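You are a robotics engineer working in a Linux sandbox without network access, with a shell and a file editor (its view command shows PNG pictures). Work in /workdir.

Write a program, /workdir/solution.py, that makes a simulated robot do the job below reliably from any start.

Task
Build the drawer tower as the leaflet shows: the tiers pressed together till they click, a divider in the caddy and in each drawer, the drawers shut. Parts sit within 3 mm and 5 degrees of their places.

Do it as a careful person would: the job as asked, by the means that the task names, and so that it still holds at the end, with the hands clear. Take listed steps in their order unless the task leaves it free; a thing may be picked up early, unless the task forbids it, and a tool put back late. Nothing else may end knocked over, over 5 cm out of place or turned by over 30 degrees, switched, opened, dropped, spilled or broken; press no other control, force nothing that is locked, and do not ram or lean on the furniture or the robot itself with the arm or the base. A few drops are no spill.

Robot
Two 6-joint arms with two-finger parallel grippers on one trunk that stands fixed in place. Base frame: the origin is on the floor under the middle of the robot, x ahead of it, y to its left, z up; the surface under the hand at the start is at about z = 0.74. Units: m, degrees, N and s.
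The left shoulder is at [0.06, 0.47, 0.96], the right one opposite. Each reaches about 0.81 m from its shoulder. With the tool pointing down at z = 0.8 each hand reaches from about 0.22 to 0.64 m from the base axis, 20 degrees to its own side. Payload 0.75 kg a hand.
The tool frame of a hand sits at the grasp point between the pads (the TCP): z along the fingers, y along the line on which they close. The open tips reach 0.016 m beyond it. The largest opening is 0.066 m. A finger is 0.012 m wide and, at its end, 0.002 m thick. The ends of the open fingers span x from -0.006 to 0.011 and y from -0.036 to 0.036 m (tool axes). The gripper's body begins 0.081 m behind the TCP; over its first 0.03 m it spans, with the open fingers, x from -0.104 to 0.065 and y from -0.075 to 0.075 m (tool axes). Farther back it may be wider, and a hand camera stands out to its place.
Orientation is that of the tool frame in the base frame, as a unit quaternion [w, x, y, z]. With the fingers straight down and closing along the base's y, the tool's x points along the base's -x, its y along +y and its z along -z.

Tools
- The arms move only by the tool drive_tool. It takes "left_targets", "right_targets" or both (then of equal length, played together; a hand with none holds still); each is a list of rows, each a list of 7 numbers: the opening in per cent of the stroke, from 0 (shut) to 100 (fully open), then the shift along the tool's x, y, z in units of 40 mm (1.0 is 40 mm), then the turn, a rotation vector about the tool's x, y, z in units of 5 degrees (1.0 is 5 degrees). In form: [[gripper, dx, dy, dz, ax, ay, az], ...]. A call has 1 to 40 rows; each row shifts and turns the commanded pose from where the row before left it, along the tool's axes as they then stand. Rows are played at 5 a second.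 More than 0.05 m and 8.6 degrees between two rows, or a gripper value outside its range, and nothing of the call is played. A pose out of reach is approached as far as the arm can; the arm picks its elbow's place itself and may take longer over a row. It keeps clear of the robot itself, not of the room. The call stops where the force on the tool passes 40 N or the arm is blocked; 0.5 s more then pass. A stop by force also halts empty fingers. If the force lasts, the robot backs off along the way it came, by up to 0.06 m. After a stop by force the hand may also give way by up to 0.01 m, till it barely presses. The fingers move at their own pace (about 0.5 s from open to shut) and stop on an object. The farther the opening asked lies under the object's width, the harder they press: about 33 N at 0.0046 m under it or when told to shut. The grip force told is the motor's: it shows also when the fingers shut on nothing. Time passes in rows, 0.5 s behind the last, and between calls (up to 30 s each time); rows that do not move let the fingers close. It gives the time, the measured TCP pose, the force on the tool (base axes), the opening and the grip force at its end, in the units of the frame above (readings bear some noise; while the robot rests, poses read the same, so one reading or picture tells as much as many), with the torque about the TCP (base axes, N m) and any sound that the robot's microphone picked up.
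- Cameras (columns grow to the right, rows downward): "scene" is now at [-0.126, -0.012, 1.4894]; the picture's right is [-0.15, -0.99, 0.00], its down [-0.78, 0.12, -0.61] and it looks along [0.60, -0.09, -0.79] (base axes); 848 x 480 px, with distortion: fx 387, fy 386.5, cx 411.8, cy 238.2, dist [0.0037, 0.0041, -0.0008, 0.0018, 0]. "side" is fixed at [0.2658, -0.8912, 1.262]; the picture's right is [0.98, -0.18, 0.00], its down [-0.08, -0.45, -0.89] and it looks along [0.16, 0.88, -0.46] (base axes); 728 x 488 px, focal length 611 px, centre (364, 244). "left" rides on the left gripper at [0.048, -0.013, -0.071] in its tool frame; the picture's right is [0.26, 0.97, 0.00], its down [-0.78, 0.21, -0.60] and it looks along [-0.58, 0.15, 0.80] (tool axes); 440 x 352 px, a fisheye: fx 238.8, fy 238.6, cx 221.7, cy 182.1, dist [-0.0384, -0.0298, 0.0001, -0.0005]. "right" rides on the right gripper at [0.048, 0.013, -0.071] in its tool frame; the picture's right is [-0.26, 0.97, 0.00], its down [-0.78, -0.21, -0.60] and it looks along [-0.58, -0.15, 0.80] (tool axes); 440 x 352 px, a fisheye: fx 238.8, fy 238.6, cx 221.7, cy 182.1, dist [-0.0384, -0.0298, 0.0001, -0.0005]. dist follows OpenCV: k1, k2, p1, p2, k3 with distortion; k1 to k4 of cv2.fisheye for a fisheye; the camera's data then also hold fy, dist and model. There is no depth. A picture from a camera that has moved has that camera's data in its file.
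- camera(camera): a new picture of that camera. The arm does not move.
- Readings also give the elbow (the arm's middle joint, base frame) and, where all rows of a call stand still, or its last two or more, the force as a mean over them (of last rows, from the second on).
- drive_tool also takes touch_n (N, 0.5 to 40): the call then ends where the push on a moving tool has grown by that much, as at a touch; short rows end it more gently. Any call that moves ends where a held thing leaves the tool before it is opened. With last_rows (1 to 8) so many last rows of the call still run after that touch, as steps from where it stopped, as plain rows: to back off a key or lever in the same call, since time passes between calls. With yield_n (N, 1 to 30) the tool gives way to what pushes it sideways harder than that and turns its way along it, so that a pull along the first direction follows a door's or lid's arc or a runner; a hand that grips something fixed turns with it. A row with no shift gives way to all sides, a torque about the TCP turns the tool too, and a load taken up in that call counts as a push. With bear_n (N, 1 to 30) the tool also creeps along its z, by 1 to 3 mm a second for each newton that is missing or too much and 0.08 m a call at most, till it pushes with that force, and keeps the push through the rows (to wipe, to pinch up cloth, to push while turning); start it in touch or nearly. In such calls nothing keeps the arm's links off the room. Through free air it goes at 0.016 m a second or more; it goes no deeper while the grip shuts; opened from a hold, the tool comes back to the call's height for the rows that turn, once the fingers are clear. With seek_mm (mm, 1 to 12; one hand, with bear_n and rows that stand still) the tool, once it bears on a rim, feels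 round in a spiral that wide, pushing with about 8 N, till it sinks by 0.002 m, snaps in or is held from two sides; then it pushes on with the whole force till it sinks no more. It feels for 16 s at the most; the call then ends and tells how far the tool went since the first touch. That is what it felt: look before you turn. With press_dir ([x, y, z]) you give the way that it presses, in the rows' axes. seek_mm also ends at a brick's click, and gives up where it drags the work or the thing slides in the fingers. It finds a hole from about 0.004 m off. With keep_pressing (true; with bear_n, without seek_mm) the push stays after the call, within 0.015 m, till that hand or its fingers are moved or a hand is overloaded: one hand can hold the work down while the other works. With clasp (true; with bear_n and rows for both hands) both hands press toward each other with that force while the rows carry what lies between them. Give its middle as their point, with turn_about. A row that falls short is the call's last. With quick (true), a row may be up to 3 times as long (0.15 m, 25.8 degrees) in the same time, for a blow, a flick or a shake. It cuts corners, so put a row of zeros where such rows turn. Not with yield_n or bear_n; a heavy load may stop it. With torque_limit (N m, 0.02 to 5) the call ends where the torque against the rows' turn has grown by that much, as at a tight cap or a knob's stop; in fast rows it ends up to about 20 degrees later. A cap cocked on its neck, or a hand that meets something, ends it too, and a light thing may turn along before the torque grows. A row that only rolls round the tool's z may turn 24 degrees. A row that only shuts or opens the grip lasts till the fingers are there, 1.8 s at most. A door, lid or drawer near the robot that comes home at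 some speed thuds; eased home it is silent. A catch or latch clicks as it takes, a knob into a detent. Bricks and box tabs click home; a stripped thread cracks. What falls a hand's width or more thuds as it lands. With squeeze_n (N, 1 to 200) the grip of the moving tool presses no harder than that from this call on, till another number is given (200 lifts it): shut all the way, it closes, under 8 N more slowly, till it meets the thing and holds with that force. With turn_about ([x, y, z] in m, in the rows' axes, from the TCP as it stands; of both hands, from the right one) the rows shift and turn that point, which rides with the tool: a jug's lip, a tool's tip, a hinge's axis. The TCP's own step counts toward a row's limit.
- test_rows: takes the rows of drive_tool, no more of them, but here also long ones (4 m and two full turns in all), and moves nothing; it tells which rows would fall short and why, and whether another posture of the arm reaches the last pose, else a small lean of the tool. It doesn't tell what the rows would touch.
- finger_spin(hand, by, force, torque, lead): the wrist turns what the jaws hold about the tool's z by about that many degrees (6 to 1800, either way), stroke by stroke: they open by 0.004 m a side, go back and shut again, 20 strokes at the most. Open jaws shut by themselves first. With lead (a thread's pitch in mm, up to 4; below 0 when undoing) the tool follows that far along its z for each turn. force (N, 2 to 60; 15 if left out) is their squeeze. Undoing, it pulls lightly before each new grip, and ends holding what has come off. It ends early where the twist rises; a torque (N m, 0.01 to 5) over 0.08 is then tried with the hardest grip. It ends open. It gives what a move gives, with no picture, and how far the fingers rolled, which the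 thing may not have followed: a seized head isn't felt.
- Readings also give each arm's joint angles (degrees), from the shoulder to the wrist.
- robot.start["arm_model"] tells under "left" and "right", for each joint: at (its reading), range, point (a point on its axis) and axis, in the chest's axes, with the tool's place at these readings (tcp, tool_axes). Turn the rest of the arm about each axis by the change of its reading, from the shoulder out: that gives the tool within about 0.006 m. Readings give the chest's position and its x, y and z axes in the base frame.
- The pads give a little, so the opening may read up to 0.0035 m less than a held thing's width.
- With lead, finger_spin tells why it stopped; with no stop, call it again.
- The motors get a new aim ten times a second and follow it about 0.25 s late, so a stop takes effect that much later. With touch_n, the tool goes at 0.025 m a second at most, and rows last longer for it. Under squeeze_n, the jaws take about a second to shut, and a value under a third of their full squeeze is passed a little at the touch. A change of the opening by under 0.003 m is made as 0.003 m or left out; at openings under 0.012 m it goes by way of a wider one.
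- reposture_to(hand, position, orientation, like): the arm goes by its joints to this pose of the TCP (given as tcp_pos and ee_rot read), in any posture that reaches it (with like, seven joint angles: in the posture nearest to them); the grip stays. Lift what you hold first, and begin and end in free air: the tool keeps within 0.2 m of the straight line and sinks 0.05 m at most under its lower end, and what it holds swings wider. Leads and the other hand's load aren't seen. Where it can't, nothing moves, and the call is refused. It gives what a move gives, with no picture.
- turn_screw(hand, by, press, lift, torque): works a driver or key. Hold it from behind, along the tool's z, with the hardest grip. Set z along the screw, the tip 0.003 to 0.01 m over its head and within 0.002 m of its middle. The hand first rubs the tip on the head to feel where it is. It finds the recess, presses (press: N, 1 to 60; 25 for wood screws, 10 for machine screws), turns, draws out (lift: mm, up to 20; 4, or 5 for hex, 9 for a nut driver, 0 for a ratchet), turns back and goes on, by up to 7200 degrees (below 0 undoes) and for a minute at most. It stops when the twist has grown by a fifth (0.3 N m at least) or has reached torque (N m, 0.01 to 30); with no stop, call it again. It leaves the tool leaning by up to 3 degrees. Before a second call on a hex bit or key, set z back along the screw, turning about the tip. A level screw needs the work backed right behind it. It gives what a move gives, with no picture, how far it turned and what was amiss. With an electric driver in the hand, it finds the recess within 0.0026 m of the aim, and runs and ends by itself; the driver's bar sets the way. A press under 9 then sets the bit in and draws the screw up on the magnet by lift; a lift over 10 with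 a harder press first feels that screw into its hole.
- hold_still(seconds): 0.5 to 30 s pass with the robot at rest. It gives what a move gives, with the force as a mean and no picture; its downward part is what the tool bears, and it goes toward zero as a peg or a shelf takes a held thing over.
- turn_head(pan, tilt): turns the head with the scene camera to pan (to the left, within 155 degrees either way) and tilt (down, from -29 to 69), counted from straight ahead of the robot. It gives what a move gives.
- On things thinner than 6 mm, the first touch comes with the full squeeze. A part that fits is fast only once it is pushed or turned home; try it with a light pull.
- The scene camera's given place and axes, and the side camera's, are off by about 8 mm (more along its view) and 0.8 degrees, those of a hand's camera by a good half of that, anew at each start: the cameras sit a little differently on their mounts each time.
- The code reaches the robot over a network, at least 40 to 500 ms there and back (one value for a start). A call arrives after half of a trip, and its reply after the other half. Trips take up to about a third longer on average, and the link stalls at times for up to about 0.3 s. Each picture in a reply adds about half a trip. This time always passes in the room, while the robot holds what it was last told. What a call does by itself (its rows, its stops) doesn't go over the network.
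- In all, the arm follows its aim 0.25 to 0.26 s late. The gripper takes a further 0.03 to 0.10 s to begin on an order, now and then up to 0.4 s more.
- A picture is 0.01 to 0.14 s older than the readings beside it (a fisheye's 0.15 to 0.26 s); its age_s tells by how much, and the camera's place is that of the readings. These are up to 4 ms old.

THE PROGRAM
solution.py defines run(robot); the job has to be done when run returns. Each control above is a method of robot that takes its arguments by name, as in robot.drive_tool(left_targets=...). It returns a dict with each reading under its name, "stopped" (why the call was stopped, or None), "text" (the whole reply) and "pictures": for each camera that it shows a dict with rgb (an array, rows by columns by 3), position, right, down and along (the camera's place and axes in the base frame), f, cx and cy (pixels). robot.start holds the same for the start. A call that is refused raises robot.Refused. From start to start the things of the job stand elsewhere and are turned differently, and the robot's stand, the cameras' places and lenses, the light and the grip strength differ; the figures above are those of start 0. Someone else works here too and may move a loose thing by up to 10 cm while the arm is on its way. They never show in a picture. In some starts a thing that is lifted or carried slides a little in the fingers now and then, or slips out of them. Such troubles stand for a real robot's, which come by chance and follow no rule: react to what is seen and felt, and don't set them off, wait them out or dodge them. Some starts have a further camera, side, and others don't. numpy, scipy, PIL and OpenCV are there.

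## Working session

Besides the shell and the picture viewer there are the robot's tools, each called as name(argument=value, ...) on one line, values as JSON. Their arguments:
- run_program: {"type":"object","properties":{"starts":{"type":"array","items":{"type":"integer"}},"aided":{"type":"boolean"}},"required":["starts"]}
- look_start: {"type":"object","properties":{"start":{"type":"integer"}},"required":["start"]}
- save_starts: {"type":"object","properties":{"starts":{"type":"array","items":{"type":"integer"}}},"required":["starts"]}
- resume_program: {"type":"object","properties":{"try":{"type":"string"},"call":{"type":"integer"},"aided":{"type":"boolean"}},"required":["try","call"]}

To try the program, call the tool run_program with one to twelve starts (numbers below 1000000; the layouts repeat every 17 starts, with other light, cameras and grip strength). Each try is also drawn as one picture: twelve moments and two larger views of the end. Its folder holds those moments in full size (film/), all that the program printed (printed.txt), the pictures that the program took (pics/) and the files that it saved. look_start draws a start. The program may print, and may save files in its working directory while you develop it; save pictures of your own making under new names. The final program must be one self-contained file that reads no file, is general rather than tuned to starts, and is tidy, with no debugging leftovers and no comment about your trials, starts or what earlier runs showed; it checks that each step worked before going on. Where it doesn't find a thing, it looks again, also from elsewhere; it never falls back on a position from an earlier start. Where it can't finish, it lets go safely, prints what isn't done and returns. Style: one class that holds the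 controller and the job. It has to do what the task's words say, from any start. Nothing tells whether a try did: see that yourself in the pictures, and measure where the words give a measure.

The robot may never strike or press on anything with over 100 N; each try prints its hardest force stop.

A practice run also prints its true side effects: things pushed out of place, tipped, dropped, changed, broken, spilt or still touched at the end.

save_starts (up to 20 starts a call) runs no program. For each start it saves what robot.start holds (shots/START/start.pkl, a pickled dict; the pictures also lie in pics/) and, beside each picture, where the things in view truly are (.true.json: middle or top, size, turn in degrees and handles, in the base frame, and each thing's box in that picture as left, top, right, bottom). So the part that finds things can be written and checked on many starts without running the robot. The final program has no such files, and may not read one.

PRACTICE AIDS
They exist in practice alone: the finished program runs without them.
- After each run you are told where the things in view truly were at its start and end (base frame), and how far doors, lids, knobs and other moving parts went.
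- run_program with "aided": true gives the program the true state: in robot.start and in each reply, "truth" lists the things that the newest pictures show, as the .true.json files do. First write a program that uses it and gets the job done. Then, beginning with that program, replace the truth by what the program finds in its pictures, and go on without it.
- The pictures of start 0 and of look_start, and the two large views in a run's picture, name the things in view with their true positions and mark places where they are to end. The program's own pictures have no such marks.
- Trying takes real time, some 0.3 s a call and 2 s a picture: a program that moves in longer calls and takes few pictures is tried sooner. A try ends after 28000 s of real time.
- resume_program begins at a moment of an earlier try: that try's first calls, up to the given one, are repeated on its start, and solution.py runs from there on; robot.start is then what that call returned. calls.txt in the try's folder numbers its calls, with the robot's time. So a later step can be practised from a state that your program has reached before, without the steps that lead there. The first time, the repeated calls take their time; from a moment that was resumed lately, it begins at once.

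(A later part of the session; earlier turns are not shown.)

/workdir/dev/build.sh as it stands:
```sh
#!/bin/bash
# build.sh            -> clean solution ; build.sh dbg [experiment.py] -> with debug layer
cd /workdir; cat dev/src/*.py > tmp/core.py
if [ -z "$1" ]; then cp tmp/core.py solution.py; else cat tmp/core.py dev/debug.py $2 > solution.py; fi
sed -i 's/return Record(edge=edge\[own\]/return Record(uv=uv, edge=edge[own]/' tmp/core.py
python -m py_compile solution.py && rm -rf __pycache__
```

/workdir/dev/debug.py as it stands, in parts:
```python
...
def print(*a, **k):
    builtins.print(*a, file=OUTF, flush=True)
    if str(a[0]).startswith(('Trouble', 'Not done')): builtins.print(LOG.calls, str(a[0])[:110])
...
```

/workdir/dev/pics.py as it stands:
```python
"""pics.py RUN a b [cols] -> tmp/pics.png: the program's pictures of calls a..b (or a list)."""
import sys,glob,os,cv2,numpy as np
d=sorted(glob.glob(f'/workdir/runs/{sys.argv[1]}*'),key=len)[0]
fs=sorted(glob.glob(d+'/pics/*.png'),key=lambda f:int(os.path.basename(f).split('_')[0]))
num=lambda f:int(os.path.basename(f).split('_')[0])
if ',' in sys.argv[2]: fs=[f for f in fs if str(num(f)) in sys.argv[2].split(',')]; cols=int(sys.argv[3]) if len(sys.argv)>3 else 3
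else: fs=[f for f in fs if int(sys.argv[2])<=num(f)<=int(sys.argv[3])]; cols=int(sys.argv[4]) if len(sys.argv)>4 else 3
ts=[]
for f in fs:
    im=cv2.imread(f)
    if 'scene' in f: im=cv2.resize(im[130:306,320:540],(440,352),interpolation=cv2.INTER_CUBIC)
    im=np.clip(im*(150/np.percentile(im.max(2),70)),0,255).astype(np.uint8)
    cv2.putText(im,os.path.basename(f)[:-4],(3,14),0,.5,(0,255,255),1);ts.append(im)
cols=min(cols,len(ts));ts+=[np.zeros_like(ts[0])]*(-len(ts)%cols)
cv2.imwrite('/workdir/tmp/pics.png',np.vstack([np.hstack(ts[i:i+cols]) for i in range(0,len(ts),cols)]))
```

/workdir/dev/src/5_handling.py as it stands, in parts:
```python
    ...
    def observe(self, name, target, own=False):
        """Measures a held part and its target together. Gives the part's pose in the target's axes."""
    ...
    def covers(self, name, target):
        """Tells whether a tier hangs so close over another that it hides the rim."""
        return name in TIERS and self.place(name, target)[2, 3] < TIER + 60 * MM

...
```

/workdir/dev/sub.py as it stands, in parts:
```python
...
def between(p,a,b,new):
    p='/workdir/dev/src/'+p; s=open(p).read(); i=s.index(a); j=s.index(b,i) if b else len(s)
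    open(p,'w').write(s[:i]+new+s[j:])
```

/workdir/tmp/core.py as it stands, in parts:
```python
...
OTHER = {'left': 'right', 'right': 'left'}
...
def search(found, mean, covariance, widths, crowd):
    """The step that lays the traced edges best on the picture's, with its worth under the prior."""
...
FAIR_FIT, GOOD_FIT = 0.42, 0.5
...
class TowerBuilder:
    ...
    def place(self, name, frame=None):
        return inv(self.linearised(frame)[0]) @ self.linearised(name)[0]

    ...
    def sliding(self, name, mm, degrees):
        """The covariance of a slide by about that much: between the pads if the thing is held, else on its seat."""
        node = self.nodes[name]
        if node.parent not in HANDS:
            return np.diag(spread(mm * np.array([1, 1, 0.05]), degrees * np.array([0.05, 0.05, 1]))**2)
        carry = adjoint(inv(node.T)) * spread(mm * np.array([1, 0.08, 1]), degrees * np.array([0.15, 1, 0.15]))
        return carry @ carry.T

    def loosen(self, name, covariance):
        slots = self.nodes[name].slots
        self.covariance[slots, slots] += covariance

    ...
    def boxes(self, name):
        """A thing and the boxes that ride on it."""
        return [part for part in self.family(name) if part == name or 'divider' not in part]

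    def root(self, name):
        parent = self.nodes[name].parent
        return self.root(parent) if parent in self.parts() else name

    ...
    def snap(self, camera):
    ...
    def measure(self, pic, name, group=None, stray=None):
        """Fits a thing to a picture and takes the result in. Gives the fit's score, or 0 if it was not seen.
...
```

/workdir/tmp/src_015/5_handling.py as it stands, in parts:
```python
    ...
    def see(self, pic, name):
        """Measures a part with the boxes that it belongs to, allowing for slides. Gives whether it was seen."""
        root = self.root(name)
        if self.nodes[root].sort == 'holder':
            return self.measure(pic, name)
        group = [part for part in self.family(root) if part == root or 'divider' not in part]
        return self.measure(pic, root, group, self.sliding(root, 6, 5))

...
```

```bash
cd /workdir && python dev/pics.py 049_start162 663, && cp tmp/pics.png tmp/a.png && python dev/pics.py 052_start166 184,347 && python -c "
import cv2,numpy as np
cv2.imwrite('tmp/pics.png',np.hstack([cv2.imread('tmp/a.png'),cv2.imread('tmp/pics.png')]))"; sed -n '/== add_divider \[.pink/,/== add_tier/p' runs/052_start173/dbg.txt | cut -c1-150 | head -70
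```

```text
== add_divider ['pink casing']: call 305 t 645.6
  c307 p75 f188 scene white casing: ok 0.65/70 s0 [ 4.  -0.8 -0.1 -0.  -0.  -0. ] sd [4.5 4.4 1.  0.3 0.3 3.4] 
  c307 p75 f189 scene caddy: ok 0.69/39 s0 [ 0.2 -0.1  0.1  0.   0.   0. ] sd [1.8 0.9 1.1 0.3 0.3 0.3] T [1.5 3.5 5. ] 1.3 13.0/14
  c307 p75 f190 scene teal casing: ok 0.61/37 s0 [ 2.4  0.6 -0.2  0.  -0.  -0. ] sd [1.8 1.7 1.  0.2 0.2 0.5] T [3.7 4.1 0.9] 0.6 0.0/0
  c307 p75 f191 scene drawer 3: ok 0.59/40 s0 [ 0.1  0.1 -0.1  0.  -0.  -0. ] sd [1.  1.1 1.3 0.3 0.3 0.3] T [2.3 5.4 1.1] 0.6 0.3/0
- c307 fit_divider ['drawer 1']
- c307 pick ['purple divider 2']
  c309 p76 f192 left  purple divider 2: ok 0.80/11 s0 [ 0.6  1.1 -0.9 -0.1 -0.1 -0. ] sd [3.  3.3 3.3 1.2 0.5 1.1] T [2.6 3.3 1.6] 0.7 0.3/0
  c311 p77 f193 left  purple divider 2: ok 0.79/23 s0 [-0.3 -0.5 -0.3 -0.4  0.   0.1] sd [2.  1.6 2.7 1.  0.5 0.4] T [2.7 3.1 1.6] 0.8 0.6/0
  c321 p78 f194 right white casing: ok 0.63/135 0.63/135 s0 [ 0.6 -1.1  0.2  0.   0.1  0.4] sd [4.  3.  3.7 0.5 0.6 0.7] T [3.4 1.6 2. ] 0.9 0.2/0
  c323 p79 f196 right white casing: ok 0.60/123 0.60/124 s0 [-0.1  0.1  0.1 -0.  -0.   0. ] sd [0.4 0.5 0.4 0.2 0.2 0.2] T [3.4 1.6 2. ] 0.9 0.2/0
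  c323 p79 f198 right purple divider 2: ok 0.78/27 s0 [ 1.7 -0.   2.2 -0.   0.3  0. ] sd [3.8 2.4 4.4 0.7 2.6 0.7] T [2.4 2.6 1.1] 0.7 0.9/1
  c324 p80 f199 left  white casing: ok 0.90/145 s0 [ 0.  -0.7  0.8 -0.1 -0.1  0. ] sd [2.3 1.9 2.2 0.4 0.4 0.5] T [3.4 1.5 2. ] 0.9 0.1/0
  c324 p80 f200 left  purple divider 2: ok 0.87/28 s0 [-0.2  0.2  0.1 -0.1 -0.2  0.2] sd [0.5 0.4 0.5 0.4 0.7 0.5] T [2.7 2.  1.5] 0.7 0.9/1
> c324 rel [ 1.7 -1.5 56.  -1.  -0.2 -0.2] off [ 0.7 -0.3  0.5]
- c324 align ['purple divider 2', 'drawer 1']
  c331 p81 f201 right white casing: ok 0.63/124 0.62/125 s0 [-0.4  0.1  0.5 -0.   0.   0.1] sd [0.8 0.6 0.7 0.1 0.2 0.2] T [3.4 1.5 1.9] 1.0 0.1/0
  c331 p81 f203 right purple divider 2: ok 0.78/27 s0 [ 0.4 -0.3 -0.4 -0.1 -0.2  0. ] sd [1.4 1.3 2.  0.5 0.7 0.5] T [2.5 2.1 1.1] 1.0 1.3/1
  c332 p82 f204 left  white casing: ok 0.83/151 s0 [ 0.2 -0.4 -0.3 -0.1 -0.   0. ] sd [0.7 1.3 0.8 0.3 0.2 0.3] T [3.4 1.5 1.9] 1.0 0.1/0
  c332 p82 f205 left  purple divider 2: ok 0.86/28 s0 [-0.1  0.   0.  -0.  -0.  -0. ] sd [0.4 0.2 0.4 0.3 0.6 0.4] T [2.6 1.8 1.3] 0.9 1.3/1
> c332 rel [-0.2  0.6 47.9 -1.4 -0.2 -0.1] off [ 0.8 -0.2  0.4]
- c333 align ['purple divider 2', 'drawer 1']
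  c341 p84 f207 right white casing: ok 0.64/125 0.62/125 s0 [-0.   0.2  0.1 -0.  -0.   0.1] sd [0.2 0.3 0.3 0.1 0.2 0.1] T [3.4 1.5 1.9] 1.0 0.1/0
  c341 p84 f209 right purple divider 2: ok 0.82/25 s0 [ 0.4 -0.1  0.2 -0.1 -0.1 -0. ] sd [1.4 1.3 2.1 0.5 0.6 0.4] T [2.9 2.5 1.8] 1.1 2.8/3
  c342 p85 f210 left  white casing: ok 0.82/193 s0 [ 0.  -0.3  0.   0.  -0.1  0.1] sd [0.7 1.3 0.8 0.3 0.2 0.3] T [3.4 1.6 1.9] 1.0 0.1/0
  c342 p85 f211 left  purple divider 2: ok 0.85/28 s0 [-0. -0.  0. -0. -0. -0.] sd [0.3 0.2 0.4 0.3 0.5 0.3] T [3.  2.2 1.9] 1.0 2.9/3
> c342 rel [ 0.7 -2.2 35.5 -2.8 -0.9 -0.1] off [ 0.4 -0.6  1. ]
  c349 p86 f212 right white casing: ok 0.62/124 0.61/118 s0 [ 0.2  1.6 -0.   0.  -0.1  0.4] sd [1.5 1.5 0.2 0.1 0.1 1. ] T [2.4 2.  1.9] 1.5 0.1/0
  c349 p86 f214 right purple divider 2: ok 0.80/22 s0 [ 0.5 -1.2 -1.4 -0.3 -0.2 -0. ] sd [1.9 1.7 2.5 0.5 1.2 0.5] T [2.5 2.5 0.8] 1.3 0.1/1
  c350 p87 f215 left  white casing: ok 0.82/255 s0 [ 0.1 -1.7 -0.8 -0.3 -0.1 -0.4] sd [1.  1.5 1.2 0.3 0.2 0.4] T [2.5 2.  1.9] 1.3 0.2/0
  c350 p87 f216 left  purple divider 2: ok 0.66/26 0.64/26 s0 [-0.1  0.  -0.  -0.   0.   0. ] sd [0.5 0.2 0.4 0.3 0.7 0.3] T [2.8 1.3 1.7] 1.4 0.3/1
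> c350 rel [-0.3  1.9 22.4  0.2  0.1  0.1] off [-0.3  0.9  0.9]
  c352 p88 f218 right white casing: ok 0.63/119 0.63/119 s0 [-0.5  4.3 -0.  -0.  -0.1  0.1] sd [3.  3.  0.3 0.1 0.1 1. ] T [3.1 1.7 1.9] 0.4 0.2/0
  c352 p88 f220 right purple divider 2: ok 0.75/22 s0 [ 0.6 -0.4  0.4 -0.1 -0.1 -0. ] sd [1.3 1.  1.6 0.4 1.2 0.4] T [2.9 2.4 1.4] 0.5 0.3/0
  c353 p89 f221 left  white casing: ok 0.83/222 s0 [ 0.  -0.6 -0.5 -0.1 -0.  -0. ] sd [0.8 1.  0.9 0.3 0.2 0.3] T [3.1 1.8 1.8] 0.4 0.2/0
  c353 p89 f222 left  purple divider 2: ok 0.61/26 0.81/24 s0 [-8.7 -4.1 -5.8 -4.4  7.9 -0.6] sd [0.5 0.2 0.5 0.3 0.7 0.3] T [ 9.6  5.  -4.2] -0.4 8.7
> c353 rel [-9.3 -2.1 14.6 -4.3  7.7 -0.5] off [-6.4 -3.1 -5. ]
>>> sight [ 4.7  3.6 23.6 22.2]
  c356 p91 f226 right white casing: ok 0.62/116 0.63/116 s0 [ 0.1  0.   0.1 -0.1  0.   0.2] sd [1.5 1.5 0.2 0.1 0.1 1. ] T [3.  1.7 1.9] 0.6 0.1/0
  c356 p91 f228 right purple divider 2: ok 0.75/28 s0 [ 7.7  1.6  5.8  0.3 -7.8  0.8] sd [3.  1.3 7.3 0.8 5.  0.8] T [3.2 2.8 0.1] 1.7 4.2/0
  c357 p92 f229 left  white casing: ok 0.88/145 s0 [ 1.8  1.7 -0.2  0.1 -0.1 -0.4] sd [1.2 1.3 1.6 0.3 0.2 0.3] T [3.1 1.7 2. ] 0.5 0.1/0
  c357 p92 f230 left  purple divider 2: ok 0.66/26 0.71/28 s0 [-0.2  0.1  0.1 -0.7 -0.3  0.3] sd [0.5 0.3 0.5 0.6 0.8 0.6] T [ 3.2  4.1 -0.4] 2.9 4.9/
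> c357 rel [ 0.2 -0.5 51.1 -4.9 -0.7  1.4] off [-0.1 -2.4 -1.5]
- c357 align ['purple divider 2', 'drawer 1']
  c359 p93 f232 right white casing: ok 0.63/119 0.63/119 s0 [-0. -0.  0. -0. -0.  0.] sd [0.2 0.3 0.2 0.1 0.1 0.2] T [3.1 1.7 2.1] 0.5 0.1/0
  c359 p93 f234 right purple divider 2: ok 0.73/28 s0 [ 0.7  1.3  0.4  0.3  0.1 -0.1] sd [1.6 1.5 2.3 0.6 0.8 0.6] T [2.4 2.5 0.8] 2.6 0.8/4
  c360 p94 f235 left  white casing: ok 0.89/147 s0 [ 0.2  1.4  0.8  0.2  0.  -0.2] sd [0.7 1.4 0.8 0.3 0.2 0.3] T [3.1 1.7 2.1] 0.4 0.2/0
  c360 p94 f236 left  purple divider 2: ok 0.65/22 0.69/27 s0 [-0.1  0.1  0.1 -0.2  0.  -0. ] sd [0.4 0.2 0.4 0.4 0.6 0.5] T [2.4 3.4 0.2] 2.8 1.1/4
> c360 rel [ 0.9 -1.  49.6 -1.1 -0.2  0.3] off [ 0.7 -1.7 -0.9]
- c361 align ['purple divider 2', 'drawer 1']
  c370 p96 f239 right white casing: ok 0.62/118 0.62/121 s0 [ 0.   0.1 -0.   0.  -0.  -0. ] sd [0.2 0.2 0.2 0.1 0.1 0.1] T [3.1 1.6 2.1] 0.4 0.2/0
  c370 p96 f241 right purple divider 2: ok 0.79/27 s0 [-0.2  0.5  0.8  0.2  0.  -0. ] sd [1.6 1.6 2.4 0.5 0.6 0.5] T [2.6 3.6 0.6] 2.2 0.7/5
  c371 p97 f242 left  white casing: ok 0.80/173 s0 [ 0.1  0.9  0.6  0.2  0.  -0.1] sd [0.7 1.4 0.9 0.3 0.2 0.3] T [3.1 1.6 2.1] 0.4 0.2/0
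  c371 p97 f243 left  purple divider 2: ok 0.70/27 s0 [-0.1  0.1  0.1 -0.1  0.1 -0.2] sd [0.3 0.2 0.4 0.3 0.5 0.4] T [2.6 4.2 0.2] 2.1 0.7/5
> c371 rel [-0.5 -1.5 35.6 -0.   0.9 -0.3] off [ 0.6 -2.5 -0.9]
  c376 p98 f244 right white casing: ok 0.68/113 0.68/112 s0 [-0.9  3.8 -0.2 -0.   0.   0.7] sd [1.5 1.5 0.2 0.1 0.1 1. ] T [3.  1.8 2. ] 0.1 0.2/0
  c376 p98 f246 right purple divider 2: ok 0.78/25 s0 [ 0.6  0.7 -0.3  0.2 -0.1 -0. ] sd [1.7 1.4 2.2 0.5 1.1 0.5] T [ 2.8  3.2 -0.5] 2.3 0.9/6
  c377 p99 f247 left  white casing: ok 0.77/235 s0 [-0.2 -0.   0.   0.1 -0.1  0.4] sd [0.9 1.3 1.1 0.3 0.2 0.3] T [2.9 1.8 2. ] 0.3 0.2/0
  c377 p99 f248 left  purple divider 2: ok 0.68/15 s0 [-0.1  0.1 -0.   0.1  0.1  0.1] sd [0.4 0.2 0.4 0.3 0.6 0.4] T [2.8 4.  0.6] 2.1 1.1/6
> c377 rel [-0.9  2.2 29.1  0.8  0.9 -1.2] off [ 0.2 -2.1 -0.4]
  c379 p100 f249 right white casing: ok 0.61/117 0.61/117 s0 [ 0.2 -0.1 -0.  -0.   0.  -0.1] sd [1.5 1.5 0.2 0.1 0.1 1. ] T [2.7 1.9 1.9] 0.2 0.2/0
  c379 p100 f251 right purple divider 2: ok 0.72/29 s0 [-0.   0.5  1.2  0.3  0.3 -0.1] sd [1.6 1.2 2.  0.5 1.2 0.5] T [2.7 3.2 0.4] 2.0 0.2/5
  c380 p101 f252 left  white casing: ok 0.85/154 s0 [-0.3  1.1  0.8  0.1  0.1  0.1] sd [0.9 1.2 1.  0.3 0.2 0.3] T [2.7 1.8 2. ] 0.3 0.2/0
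  c380 p101 f253 left  purple divider 2: ok 0.67/15 s0 [-0.1  0.1  0.   0.2  0.   0.1] sd [0.4 0.2 0.4 0.3 0.6 0.4] T [ 2.6  3.8 -0.1] 2.1 0.3/5
> c380 rel [ 2.3 -0.  52.4  0.3  0.2 -1.2] off [ 0.2 -2.1 -1.1]
- c380 align ['purple divider 2', 'drawer 1']
  c383 p102 f254 right white casing: ok 0.62/115 0.62/114 s0 [ 0. -0. -0. -0.  0. -0.] sd [0.2 0.3 0.2 0.1 0.1 0.2] T [2.7 1.8 2. ] 0.3 0.2/0
  c383 p102 f256 right purple divider 2: ok 0.75/29 s0 [ 0.2  0.5  0.2  0.1 -0.  -0.1] sd [1.  1.  1.5 0.4 0.6 0.4] T [3.  3.  1.3] 1.4 0.5/5
  c384 p103 f257 left  white casing: ok 0.87/144 s0 [-0.2  0.6  0.5  0.   0.1 -0. ] sd [0.6 1.  0.7 0.2 0.2 0.2] T [2.7 1.8 2.1] 0.3 0.2/0
  c384 p103 f258 left  purple divider 2: ok 0.68/14 s0 [-0.   0.1  0.   0.1  0.  -0. ] sd [0.3 0.2 0.4 0.3 0.5 0.3] T [2.9 3.4 0.9] 1.5 0.5/5
```

View /workdir/tmp/pics.png

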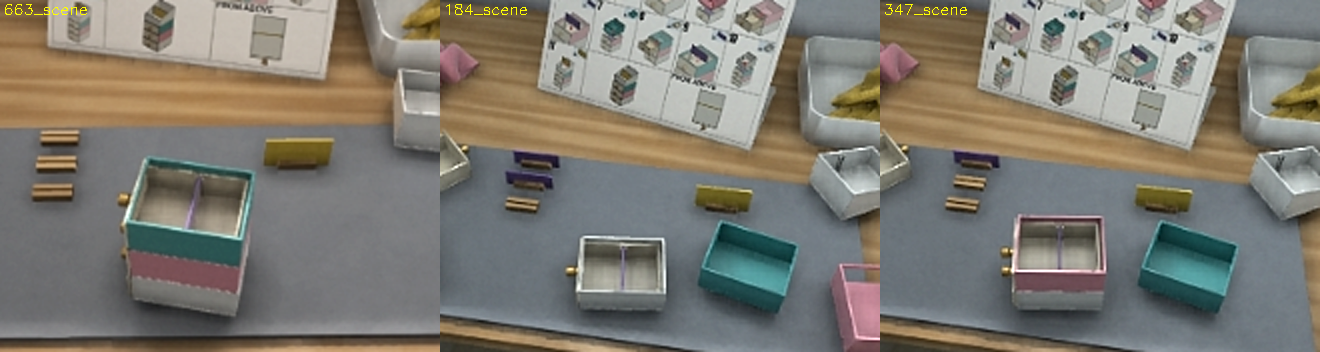

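```bash
cd /workdir && cat > tmp/ownstray.py <<'EOF'
import glob,re,sys
for f in sorted(glob.glob('/workdir/runs/0[45][2680]*/dbg.txt')):
    if f.split('/')[-2][:3] in ('040','042'): continue
    L=open(f).read().split('\n'); last=''
    for i,l in enumerate(L):
        if l.startswith('> '):
            off=l.split('off')[1]
            blk=L[i-4:i]
            if all(b.startswith('  c') for b in blk) and 'divider' in blk[1] and 'divider' in blk[3] and blk[1].split()[3]!=blk[3].split()[3]:
                for k in (2,3):
                    sc=[float(x) for x in re.findall(r'(\d\.\d\d)/\d+ ',blk[k])]
                    if len(sc)==2 and sc[1]>max(.5,sc[0]+(.12 if k==3 else .06))-.005:
                        print(f[-20:-8],l.split()[1],'div' if k==3 else 'tow',sc,'first',re.findall(r'(\d\.\d\d)/\d+ ',blk[k-2]),re.search(r' s\d+ (\[.*?\])',blk[k]).group(1),last,'->',off)
            last=off
EOF
python tmp/ownstray.py | tr -s ' ' | cut -c1-170
```

```text
046_start121 c580 tow [0.68, 0.74] first ['0.68', '0.69'] [ 1.2 -0.2 -0.2 0. -0.4 0. ] [-0.7 0.7 0.5] -> [-0.9 0.1 0.7]
046_start122 c401 tow [0.45, 0.75] first ['0.74'] [-4.7 0.1 -2.3 -0.2 0. 0.1] [0.2 2.6 1.6] -> [4.8 0.1 2.7]
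046_start123 c340 div [0.0, 0.66] first ['0.79'] [-0.8 -0. 1.4 0.1 2.5 0.1] [-0.1 1. 0.8] -> [0. 0.5 2.3]
046_start123 c1279 tow [0.55, 0.65] first ['0.64', '0.64'] [-2. -1.2 -0.2 -0.1 -0.1 -0. ] [0.5 1.6 1.5] -> [2.1 1.7 0.6]
046_start123 c1472 tow [0.55, 0.64] first ['0.67', '0.70'] [-0.4 0.2 0.3 -0.1 0.1 -0.1] [-0.3 0.6 -0.1] -> [ 0.2 0.4 -0.6]
046_start123 c1647 tow [0.6, 0.75] first ['0.69', '0.69'] [-0.3 -5.8 2.9 0.1 0.1 -0.2] [ 0.2 0.3 -0.9] -> [ 0.8 5.9 -3.1]
046_start123 c1650 tow [0.69, 0.84] first ['0.67', '0.67'] [ 1.5 -1.1 -4.2 -0.7 -0.4 -0. ] [ 0.8 5.9 -3.1] -> [-0.1 -1.1 0.6]
046_start127 c143 tow [0.69, 0.79] first ['0.83'] [-6.1 -2. 3.1 0.1 -0. 0. ] [-0.5 0.1 -0.5] -> [ 6.6 2. -2.2]
046_start127 c149 tow [0.66, 0.76] first ['0.78'] [ 5.9 2.3 -2. -0.1 -0.1 0.2] [ 6.6 2. -2.2] -> [ 0.5 -0.3 0.5]
046_start128 c324 div [0.59, 0.79] first ['0.70'] [-0.3 -4.4 -4.2 -4.9 3.5 -0.3] [ 0.5 -0. 1.4] -> [ 0.8 -2.4 -2.8]
046_start128 c327 div [0.47, 0.81] first ['0.68'] [-7.6 0. -6.4 -1. 6.7 -0.1] [ 0.8 -2.4 -2.8] -> [-5.1 -2.6 -7.7]
046_start131 c136 div [0.55, 0.85] first ['0.81'] [ 0.5 0.7 -1.5 0. -1.1 0.1] [-0.4 0.9 0.3] -> [ 0.6 0.9 -1.4]
046_start131 c139 div [0.55, 0.85] first ['0.82'] [ 0.2 0.3 -2. -0. -0.4 0.6] [ 0.6 0.9 -1.4] -> [-0.1 0.7 -1.8]
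046_start131 c476 div [0.58, 0.7] first ['0.86'] [ 0.1 0. 0. -0. -0. -0.1] [ 0.4 -0.8 1.4] -> [ 0.2 -0.8 1.2]
046_start131 c479 div [0.54, 0.84] first ['0.84'] [ 0. 0.1 1.2 0. -0.2 0.2] [ 0.2 -0.8 1.2] -> [0.2 0.1 1.9]
046_start135 c464 tow [0.62, 0.75] first ['0.65', '0.65'] [-4.3 0.1 0.1 0.1 0.1 -0.1] [-0.8 -0. 0.7] -> [4.1 1.2 0.7]
046_start135 c559 tow [0.67, 0.77] first ['0.66', '0.67'] [ 1.2 2. -0.9 0.3 -0.2 -0. ] [-0.2 -0.4 1.1] -> [-0.9 -0.1 1. ]
048_start136 c150 div [0.6, 0.82] first ['0.76'] [-3.9 -4.4 -4.9 -4.9 3.3 -0.7] [-0.4 0. -0.2] -> [-3.5 -2.4 -5.3]
048_start140 c181 div [0.5, 0.82] first ['0.25', '0.81'] [ 1.9 -5. -7.3 -5.8 2.2 0.1] [-0. -0.1 0.5] -> [-0. -4.3 -8.1]
048_start140 c202 div [0.64, 0.76] first ['0.61', '0.80'] [-1. 1.5 1. 0.4 0.2 -0.1] [ 2.9 -2.8 -3.8] -> [-0. 1. 0.5]
048_start140 c246 div [0.55, 0.87] first ['0.73'] [-5.1 -4. -3.4 -4.5 5. -1. ] [-0.3 2.2 0.4] -> [ 3.1 4. -2.9]
048_start140 c249 div [0.52, 0.85] first ['0.67'] [-0.6 -0.3 -6.7 -2. 5.7 1. ] [ 3.1 4. -2.9] -> [-1.3 3.4 -4.1]
048_start140 c254 div [0.62, 0.83] first ['0.63', '0.66'] [-2.9 -0.4 -1.3 0.2 3.8 0.5] [-1.3 3.4 -4.1] -> [2.1 2.8 1.2]
048_start140 c272 tow [0.71, 0.82] first ['0.75'] [-1.4 -2.5 6. 0.5 0.4 -0.6] [-0.7 1.6 1.6] -> [-5.8 4.8 0. ]
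048_start140 c275 tow [0.72, 0.81] first ['0.75'] [ 2.9 5.6 5. 0.5 0.1 -0.2] [-5.8 4.8 0. ] -> [-6.2 -7. -4.6]
048_start143 c334 div [0.52, 0.85] first ['0.80'] [ 0.2 0.3 -0.8 0. -0.2 0.1] [-0.3 -0.7 0.8] -> [-0.1 -0.3 -0.1]
048_start143 c337 div [0.54, 0.83] first ['0.80'] [ 0.1 0.2 -1.8 0. -0.3 -0.3] [-0.1 -0.3 -0.1] -> [-0. 0.6 -0.9]
048_start143 c488 div [0.56, 0.82] first ['0.73'] [-0.1 0.2 1.4 0. 0. 0. ] [-0.5 0.4 0.7] -> [-0.4 0.3 2.1]
048_start146 c196 div [0.52, 0.79] first ['0.72'] [ 1.1 -0.1 0.4 -0.1 -1.4 -0.1] [-0.7 0.8 0.7] -> [0.8 0.5 0.6]
050_start156 c157 tow [0.62, 0.68] first ['0.78'] [-0.2 -2.7 3.1 0.2 0.1 0.1] [0.2 0.2 0.6] -> [-0.1 2. -3.3]
050_start156 c172 tow [0.62, 0.71] first ['0.83'] [-0.6 -1.6 0. 0.3 -0.4 0.4] [-1.4 2.1 0. ] -> [ 0.6 1.7 -0.4]
052_start168 c340 div [0.0, 0.59] first ['0.79'] [-0.8 -0.1 -0.3 -0.1 1.4 0. ] [0. 0.6 0.9] -> [-0.6 0.6 1.4]
052_start168 c343 div [0.0, 0.58] first ['0.79'] [0.1 0.1 0.3 0.1 0.6 0.1] [-0.6 0.6 1.4] -> [-0.1 1. 1.1]
052_start172 c360 tow [0.57, 0.7] first ['0.71', '0.71'] [-3. -0.4 -0.2 -0. -0.5 -0.1] [0.3 0.3 1.2] -> [3.8 1. 0.5]
052_start172 c363 tow [0.6, 0.67] first ['0.72'] [-4.7 -0.3 -0.2 -0. 0.2 -0.2] [3.8 1. 0.5] -> [4.2 0.9 0.3]
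052_start173 c155 div [0.58, 0.86] first ['0.75'] [-3.3 -3.4 -7.8 -4.1 4.6 -0.8] [-0. 0.5 -0.5] -> [-2.1 -2.8 -7.6]
052_start173 c353 div [0.61, 0.81] first ['0.75'] [-8.7 -4.1 -5.8 -4.4 7.9 -0.6] [-0.3 0.9 0.9] -> [-6.4 -3.1 -5. ]
052_start173 c398 div [0.51, 0.76] first ['0.74'] [-0.1 -1. -3.2 -1.7 -1.4 -0.2] [-0.1 -1.2 -0.2] -> [-0.8 -1.7 -3.4]
```

```bash
cd /workdir && cp -r dev/src dev/src_052 && cat > tmp/e.py <<'EOF'
import sys; sys.path.insert(0,'/workdir/dev')
from sub import *
between('5_handling.py', "    def observe(", "    def covers(", '''    def observe(self, name, target, own=False):
        """Measures a held part and its target together. Gives the part's pose in the target's axes.

        The holding hand's own camera sees too little of them to overrule the other one, so it only refines.
        """
        hand = self.nodes[name].parent
        scores = dict.fromkeys((name,) if self.covers(name, target) else (self.root(target), name), 0)
        for camera in (OTHER[hand], hand)[:1 + own]:
            pic = self.snap(camera)
            self.loosen(name, self.sliding(name, 0.15, 0.15))
            for part, score in scores.items():
                if score > GOOD_FIT + 0.05:
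                    self.measure(pic, part, self.boxes(part))
                else:
                    scores[part] = max(score, self.see(pic, part))
        if not all(scores.values()):
            raise RuntimeError(f'the {min(scores, key=scores.get)} is not where it should be')
        return self.place(name, target)

''')
EOF
python tmp/e.py && dev/build.sh && python dev/lint.py; python tmp/stackstat2.py 052 | cut -c1-120; grep -h "!!" runs/052_*/dbg.txt | sed 's/!! [0-9]*//; s/[0-9.-]\+/N/g' | cut -c1-130 | sort | uniq -c | sort -rn | head
```

```text
164 pink     pre [-5. -3. 22.] 0.0 post [0. 0. 2.] 0.0 0 tower moved [3. 7. 0.] -1.0 Fz [7. 2. 2. 6.]
164 teal     pre [-2. -3. 20.] 0.0 post [0. 0. 1.] 0.0 0 tower moved [1. 3. 0.] 0.0 Fz [-2.  4. -1.  3.]
164 cadd     pre [-4. -2. 23.] -1.0 post [0. 0. 1.] 0.0 0 tower moved [2. 3. 0.] 0.0 Fz [ 1. -3.  1. -0.]
165 pink     pre [-2. -4. 21.] -1.0 post [0. 0. 2.] 0.0 0 tower moved [8. 8. 0.] 0.0 Fz [ 5. -1. -3.  4.]
165 teal     pre [-2. -5. 19.] 0.0 post [0. 0. 1.] 0.0 0 tower moved [5. 5. 0.] 0.0 Fz [5. 2. 1. 7.]
165 cadd     pre [-3. -3. 21.] 0.0 post [0. 0. 1.] 0.0 0 tower moved [1. 2. 0.] -1.0 Fz [ 0. -0.  3.  4.]
166 pink     pre [-3. -4. 22.] 1.0 post [0. 0. 2.] 0.0 0 tower moved [2. 3. 0.] 1.0 Fz [ 3.  1. -2.  4.]
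166 teal     pre [-3. -5. 20.] 0.0 post [0. 0. 1.] 0.0 0 tower moved [2. 3. 0.] 0.0 Fz [-1. -2. -2. -0.]
166 cadd     pre [-4. -4. 21.] 0.0 post [0. 0. 1.] 0.0 0 tower moved [1. 1. 0.] 0.0 Fz [4. 2. 3. 2.]
167 pink     pre [-3. -3. 20.] 0.0 post [0. 0. 2.] 1.0 0 tower moved [7. 8. 0.] -1.0 Fz [ 4.  1. -1.  7.]
167 teal     pre [-2. -7. 23.] -1.0 post [ 0. -1.  1.] 0.0 0 tower moved [6. 4. 0.] -1.0 Fz [6. 2. 2. 7.]
167 cadd     pre [-2. -4. 21.] 0.0 post [1. 0. 1.] 0.0 0 tower moved [1. 1. 0.] 0.0 Fz [-0. -2.  2.  0.]
168 pink     pre [-3. -5. 20.] -1.0 post [0. 0. 2.] 0.0 0 tower moved [6. 7. 0.] -1.0 Fz [ 8. -1. -2.  9.]
168 teal     pre [-3. -5. 21.] 0.0 post [0. 0. 1.] 0.0 0 tower moved [2. 2. 0.] -1.0 Fz [ 2.  8. -0.  4.]
168 cadd     pre [-2. -2. 21.] 0.0 post [0. 0. 1.] -1.0 0 tower moved [2. 4. 0.] 0.0 Fz [-1. -3. -0. -2.]
169 pink     pre [-3. -2. 19.] 0.0 post [0. 0. 2.] 0.0 0 tower moved [ 5. 10.  0.] 0.0 Fz [ 6.  0. -0.  8.]
169 teal     pre [-4. -3. 19.] 0.0 post [ 1. -1.  1.] 0.0 0 tower moved [ 4. 10.  0.] -1.0 Fz [6. 2. 1. 8.]
169 cadd     pre [-3. -3. 21.] 1.0 post [0. 0. 1.] 0.0 0 tower moved [1. 5. 0.] 0.0 Fz [ 5.  7.  8. 11.]
170 pink     pre [-3. -4. 22.] 0.0 post [0. 0. 2.] 0.0 0 tower moved [7. 8. 0.] 0.0 Fz [4. 1. 1. 8.]
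170 teal     pre [-4. -5. 21.] 0.0 post [0. 0. 1.] 0.0 0 tower moved [3. 6. 0.] 0.0 Fz [ 7.  4.  3. 12.]
170 cadd     pre [-4. -4. 22.] 0.0 post [0. 0. 1.] 0.0 0 tower moved [1. 2. 0.] 0.0 Fz [ 0.  6. -0.  2.]
171 pink     pre [-2. -5. 20.] 0.0 post [0. 0. 2.] 0.0 0 tower moved [6. 8. 0.] 0.0 Fz [ 6.  1. -0.  9.]
171 teal     pre [-3. -2. 20.] 0.0 post [0. 0. 1.] 0.0 0 tower moved [1. 5. 0.] -1.0 Fz [ 3.  6. -0.  2.]
171 cadd     pre [-2. -3. 22.] 0.0 post [0. 0. 1.] -1.0 0 tower moved [2. 3. 0.] 0.0 Fz [-0. -3. -1.  0.]
172 pink     pre [-3. -4. 21.] -1.0 post [0. 0. 2.] 1.0 0 tower moved [6. 9. 0.] -1.0 Fz [ 7.  0. -1.  7.]
172 teal     pre [-3. -6. 20.] 0.0 post [0. 0. 1.] 0.0 0 tower moved [1. 3. 0.] 0.0 Fz [-2.  6. -1.  1.]
172 cadd     pre [-3. -3. 22.] 1.0 post [0. 0. 1.] 0.0 0 tower moved [2. 2. 0.] 0.0 Fz [ 0. -1.  2.  1.]
173 pink     pre [-3. -2. 19.] 0.0 post [0. 0. 2.] 0.0 0 tower moved [6. 9. 0.] 0.0 Fz [ 5. -0. -3.  5.]
173 teal     pre [-3. -4. 22.] 0.0 post [ 0. -1.  1.] 0.0 0 tower moved [2. 3. 0.] 0.0 Fz [-2.  1.  0.  4.]
173 cadd     pre [-3. -4. 20.] 0.0 post [0. 0. 1.] 0.0 0 tower moved [3. 3. 0.] 0.0 Fz [ 4.  5. -2.  0.]
174 pink     pre [-4. -4. 20.] 1.0 post [0. 0. 2.] 0.0 0 tower moved [6. 7. 0.] 0.0 Fz [7. 4. 0. 8.]
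174 teal     pre [-4. -4. 19.] -1.0 post [0. 0. 1.] 0.0 0 tower moved [1. 2. 0.] -1.0 Fz [-1.  2.  2.  4.]
174 cadd     pre [-4. -4. 21.] 0.0 post [0. 0. 1.] 0.0 0 tower moved [2. 3. 0.] 0.0 Fz [ 0.  2.  2. -2.]
175 pink     pre [-3. -2. 19.] 0.0 post [0. 0. 2.] 0.0 0 tower moved [3. 4. 0.] 0.0 Fz [-4.  0. -2.  2.]
175 teal     pre [-3. -5. 22.] 0.0 post [0. 0. 1.] 0.0 0 tower moved [5. 5. 0.] 0.0 Fz [ 5.  3.  1. 11.]
175 cadd     pre [-2. -3. 20.] 0.0 post [0. 0. 1.] 0.0 0 tower moved [2. 2. 0.] 0.0 Fz [ 0. -1.  1.  1.]
     36     ['heard: snap']
      1     ['stopped in row N (right hand): the held thing left the tool; the commanded pose is now the measured one']
```

```bash
cd /workdir && dev/build.sh dbg; df -h /workdir | tail -1
```

```text
/dev/vda        252G  8.3G   73G  11% /
```

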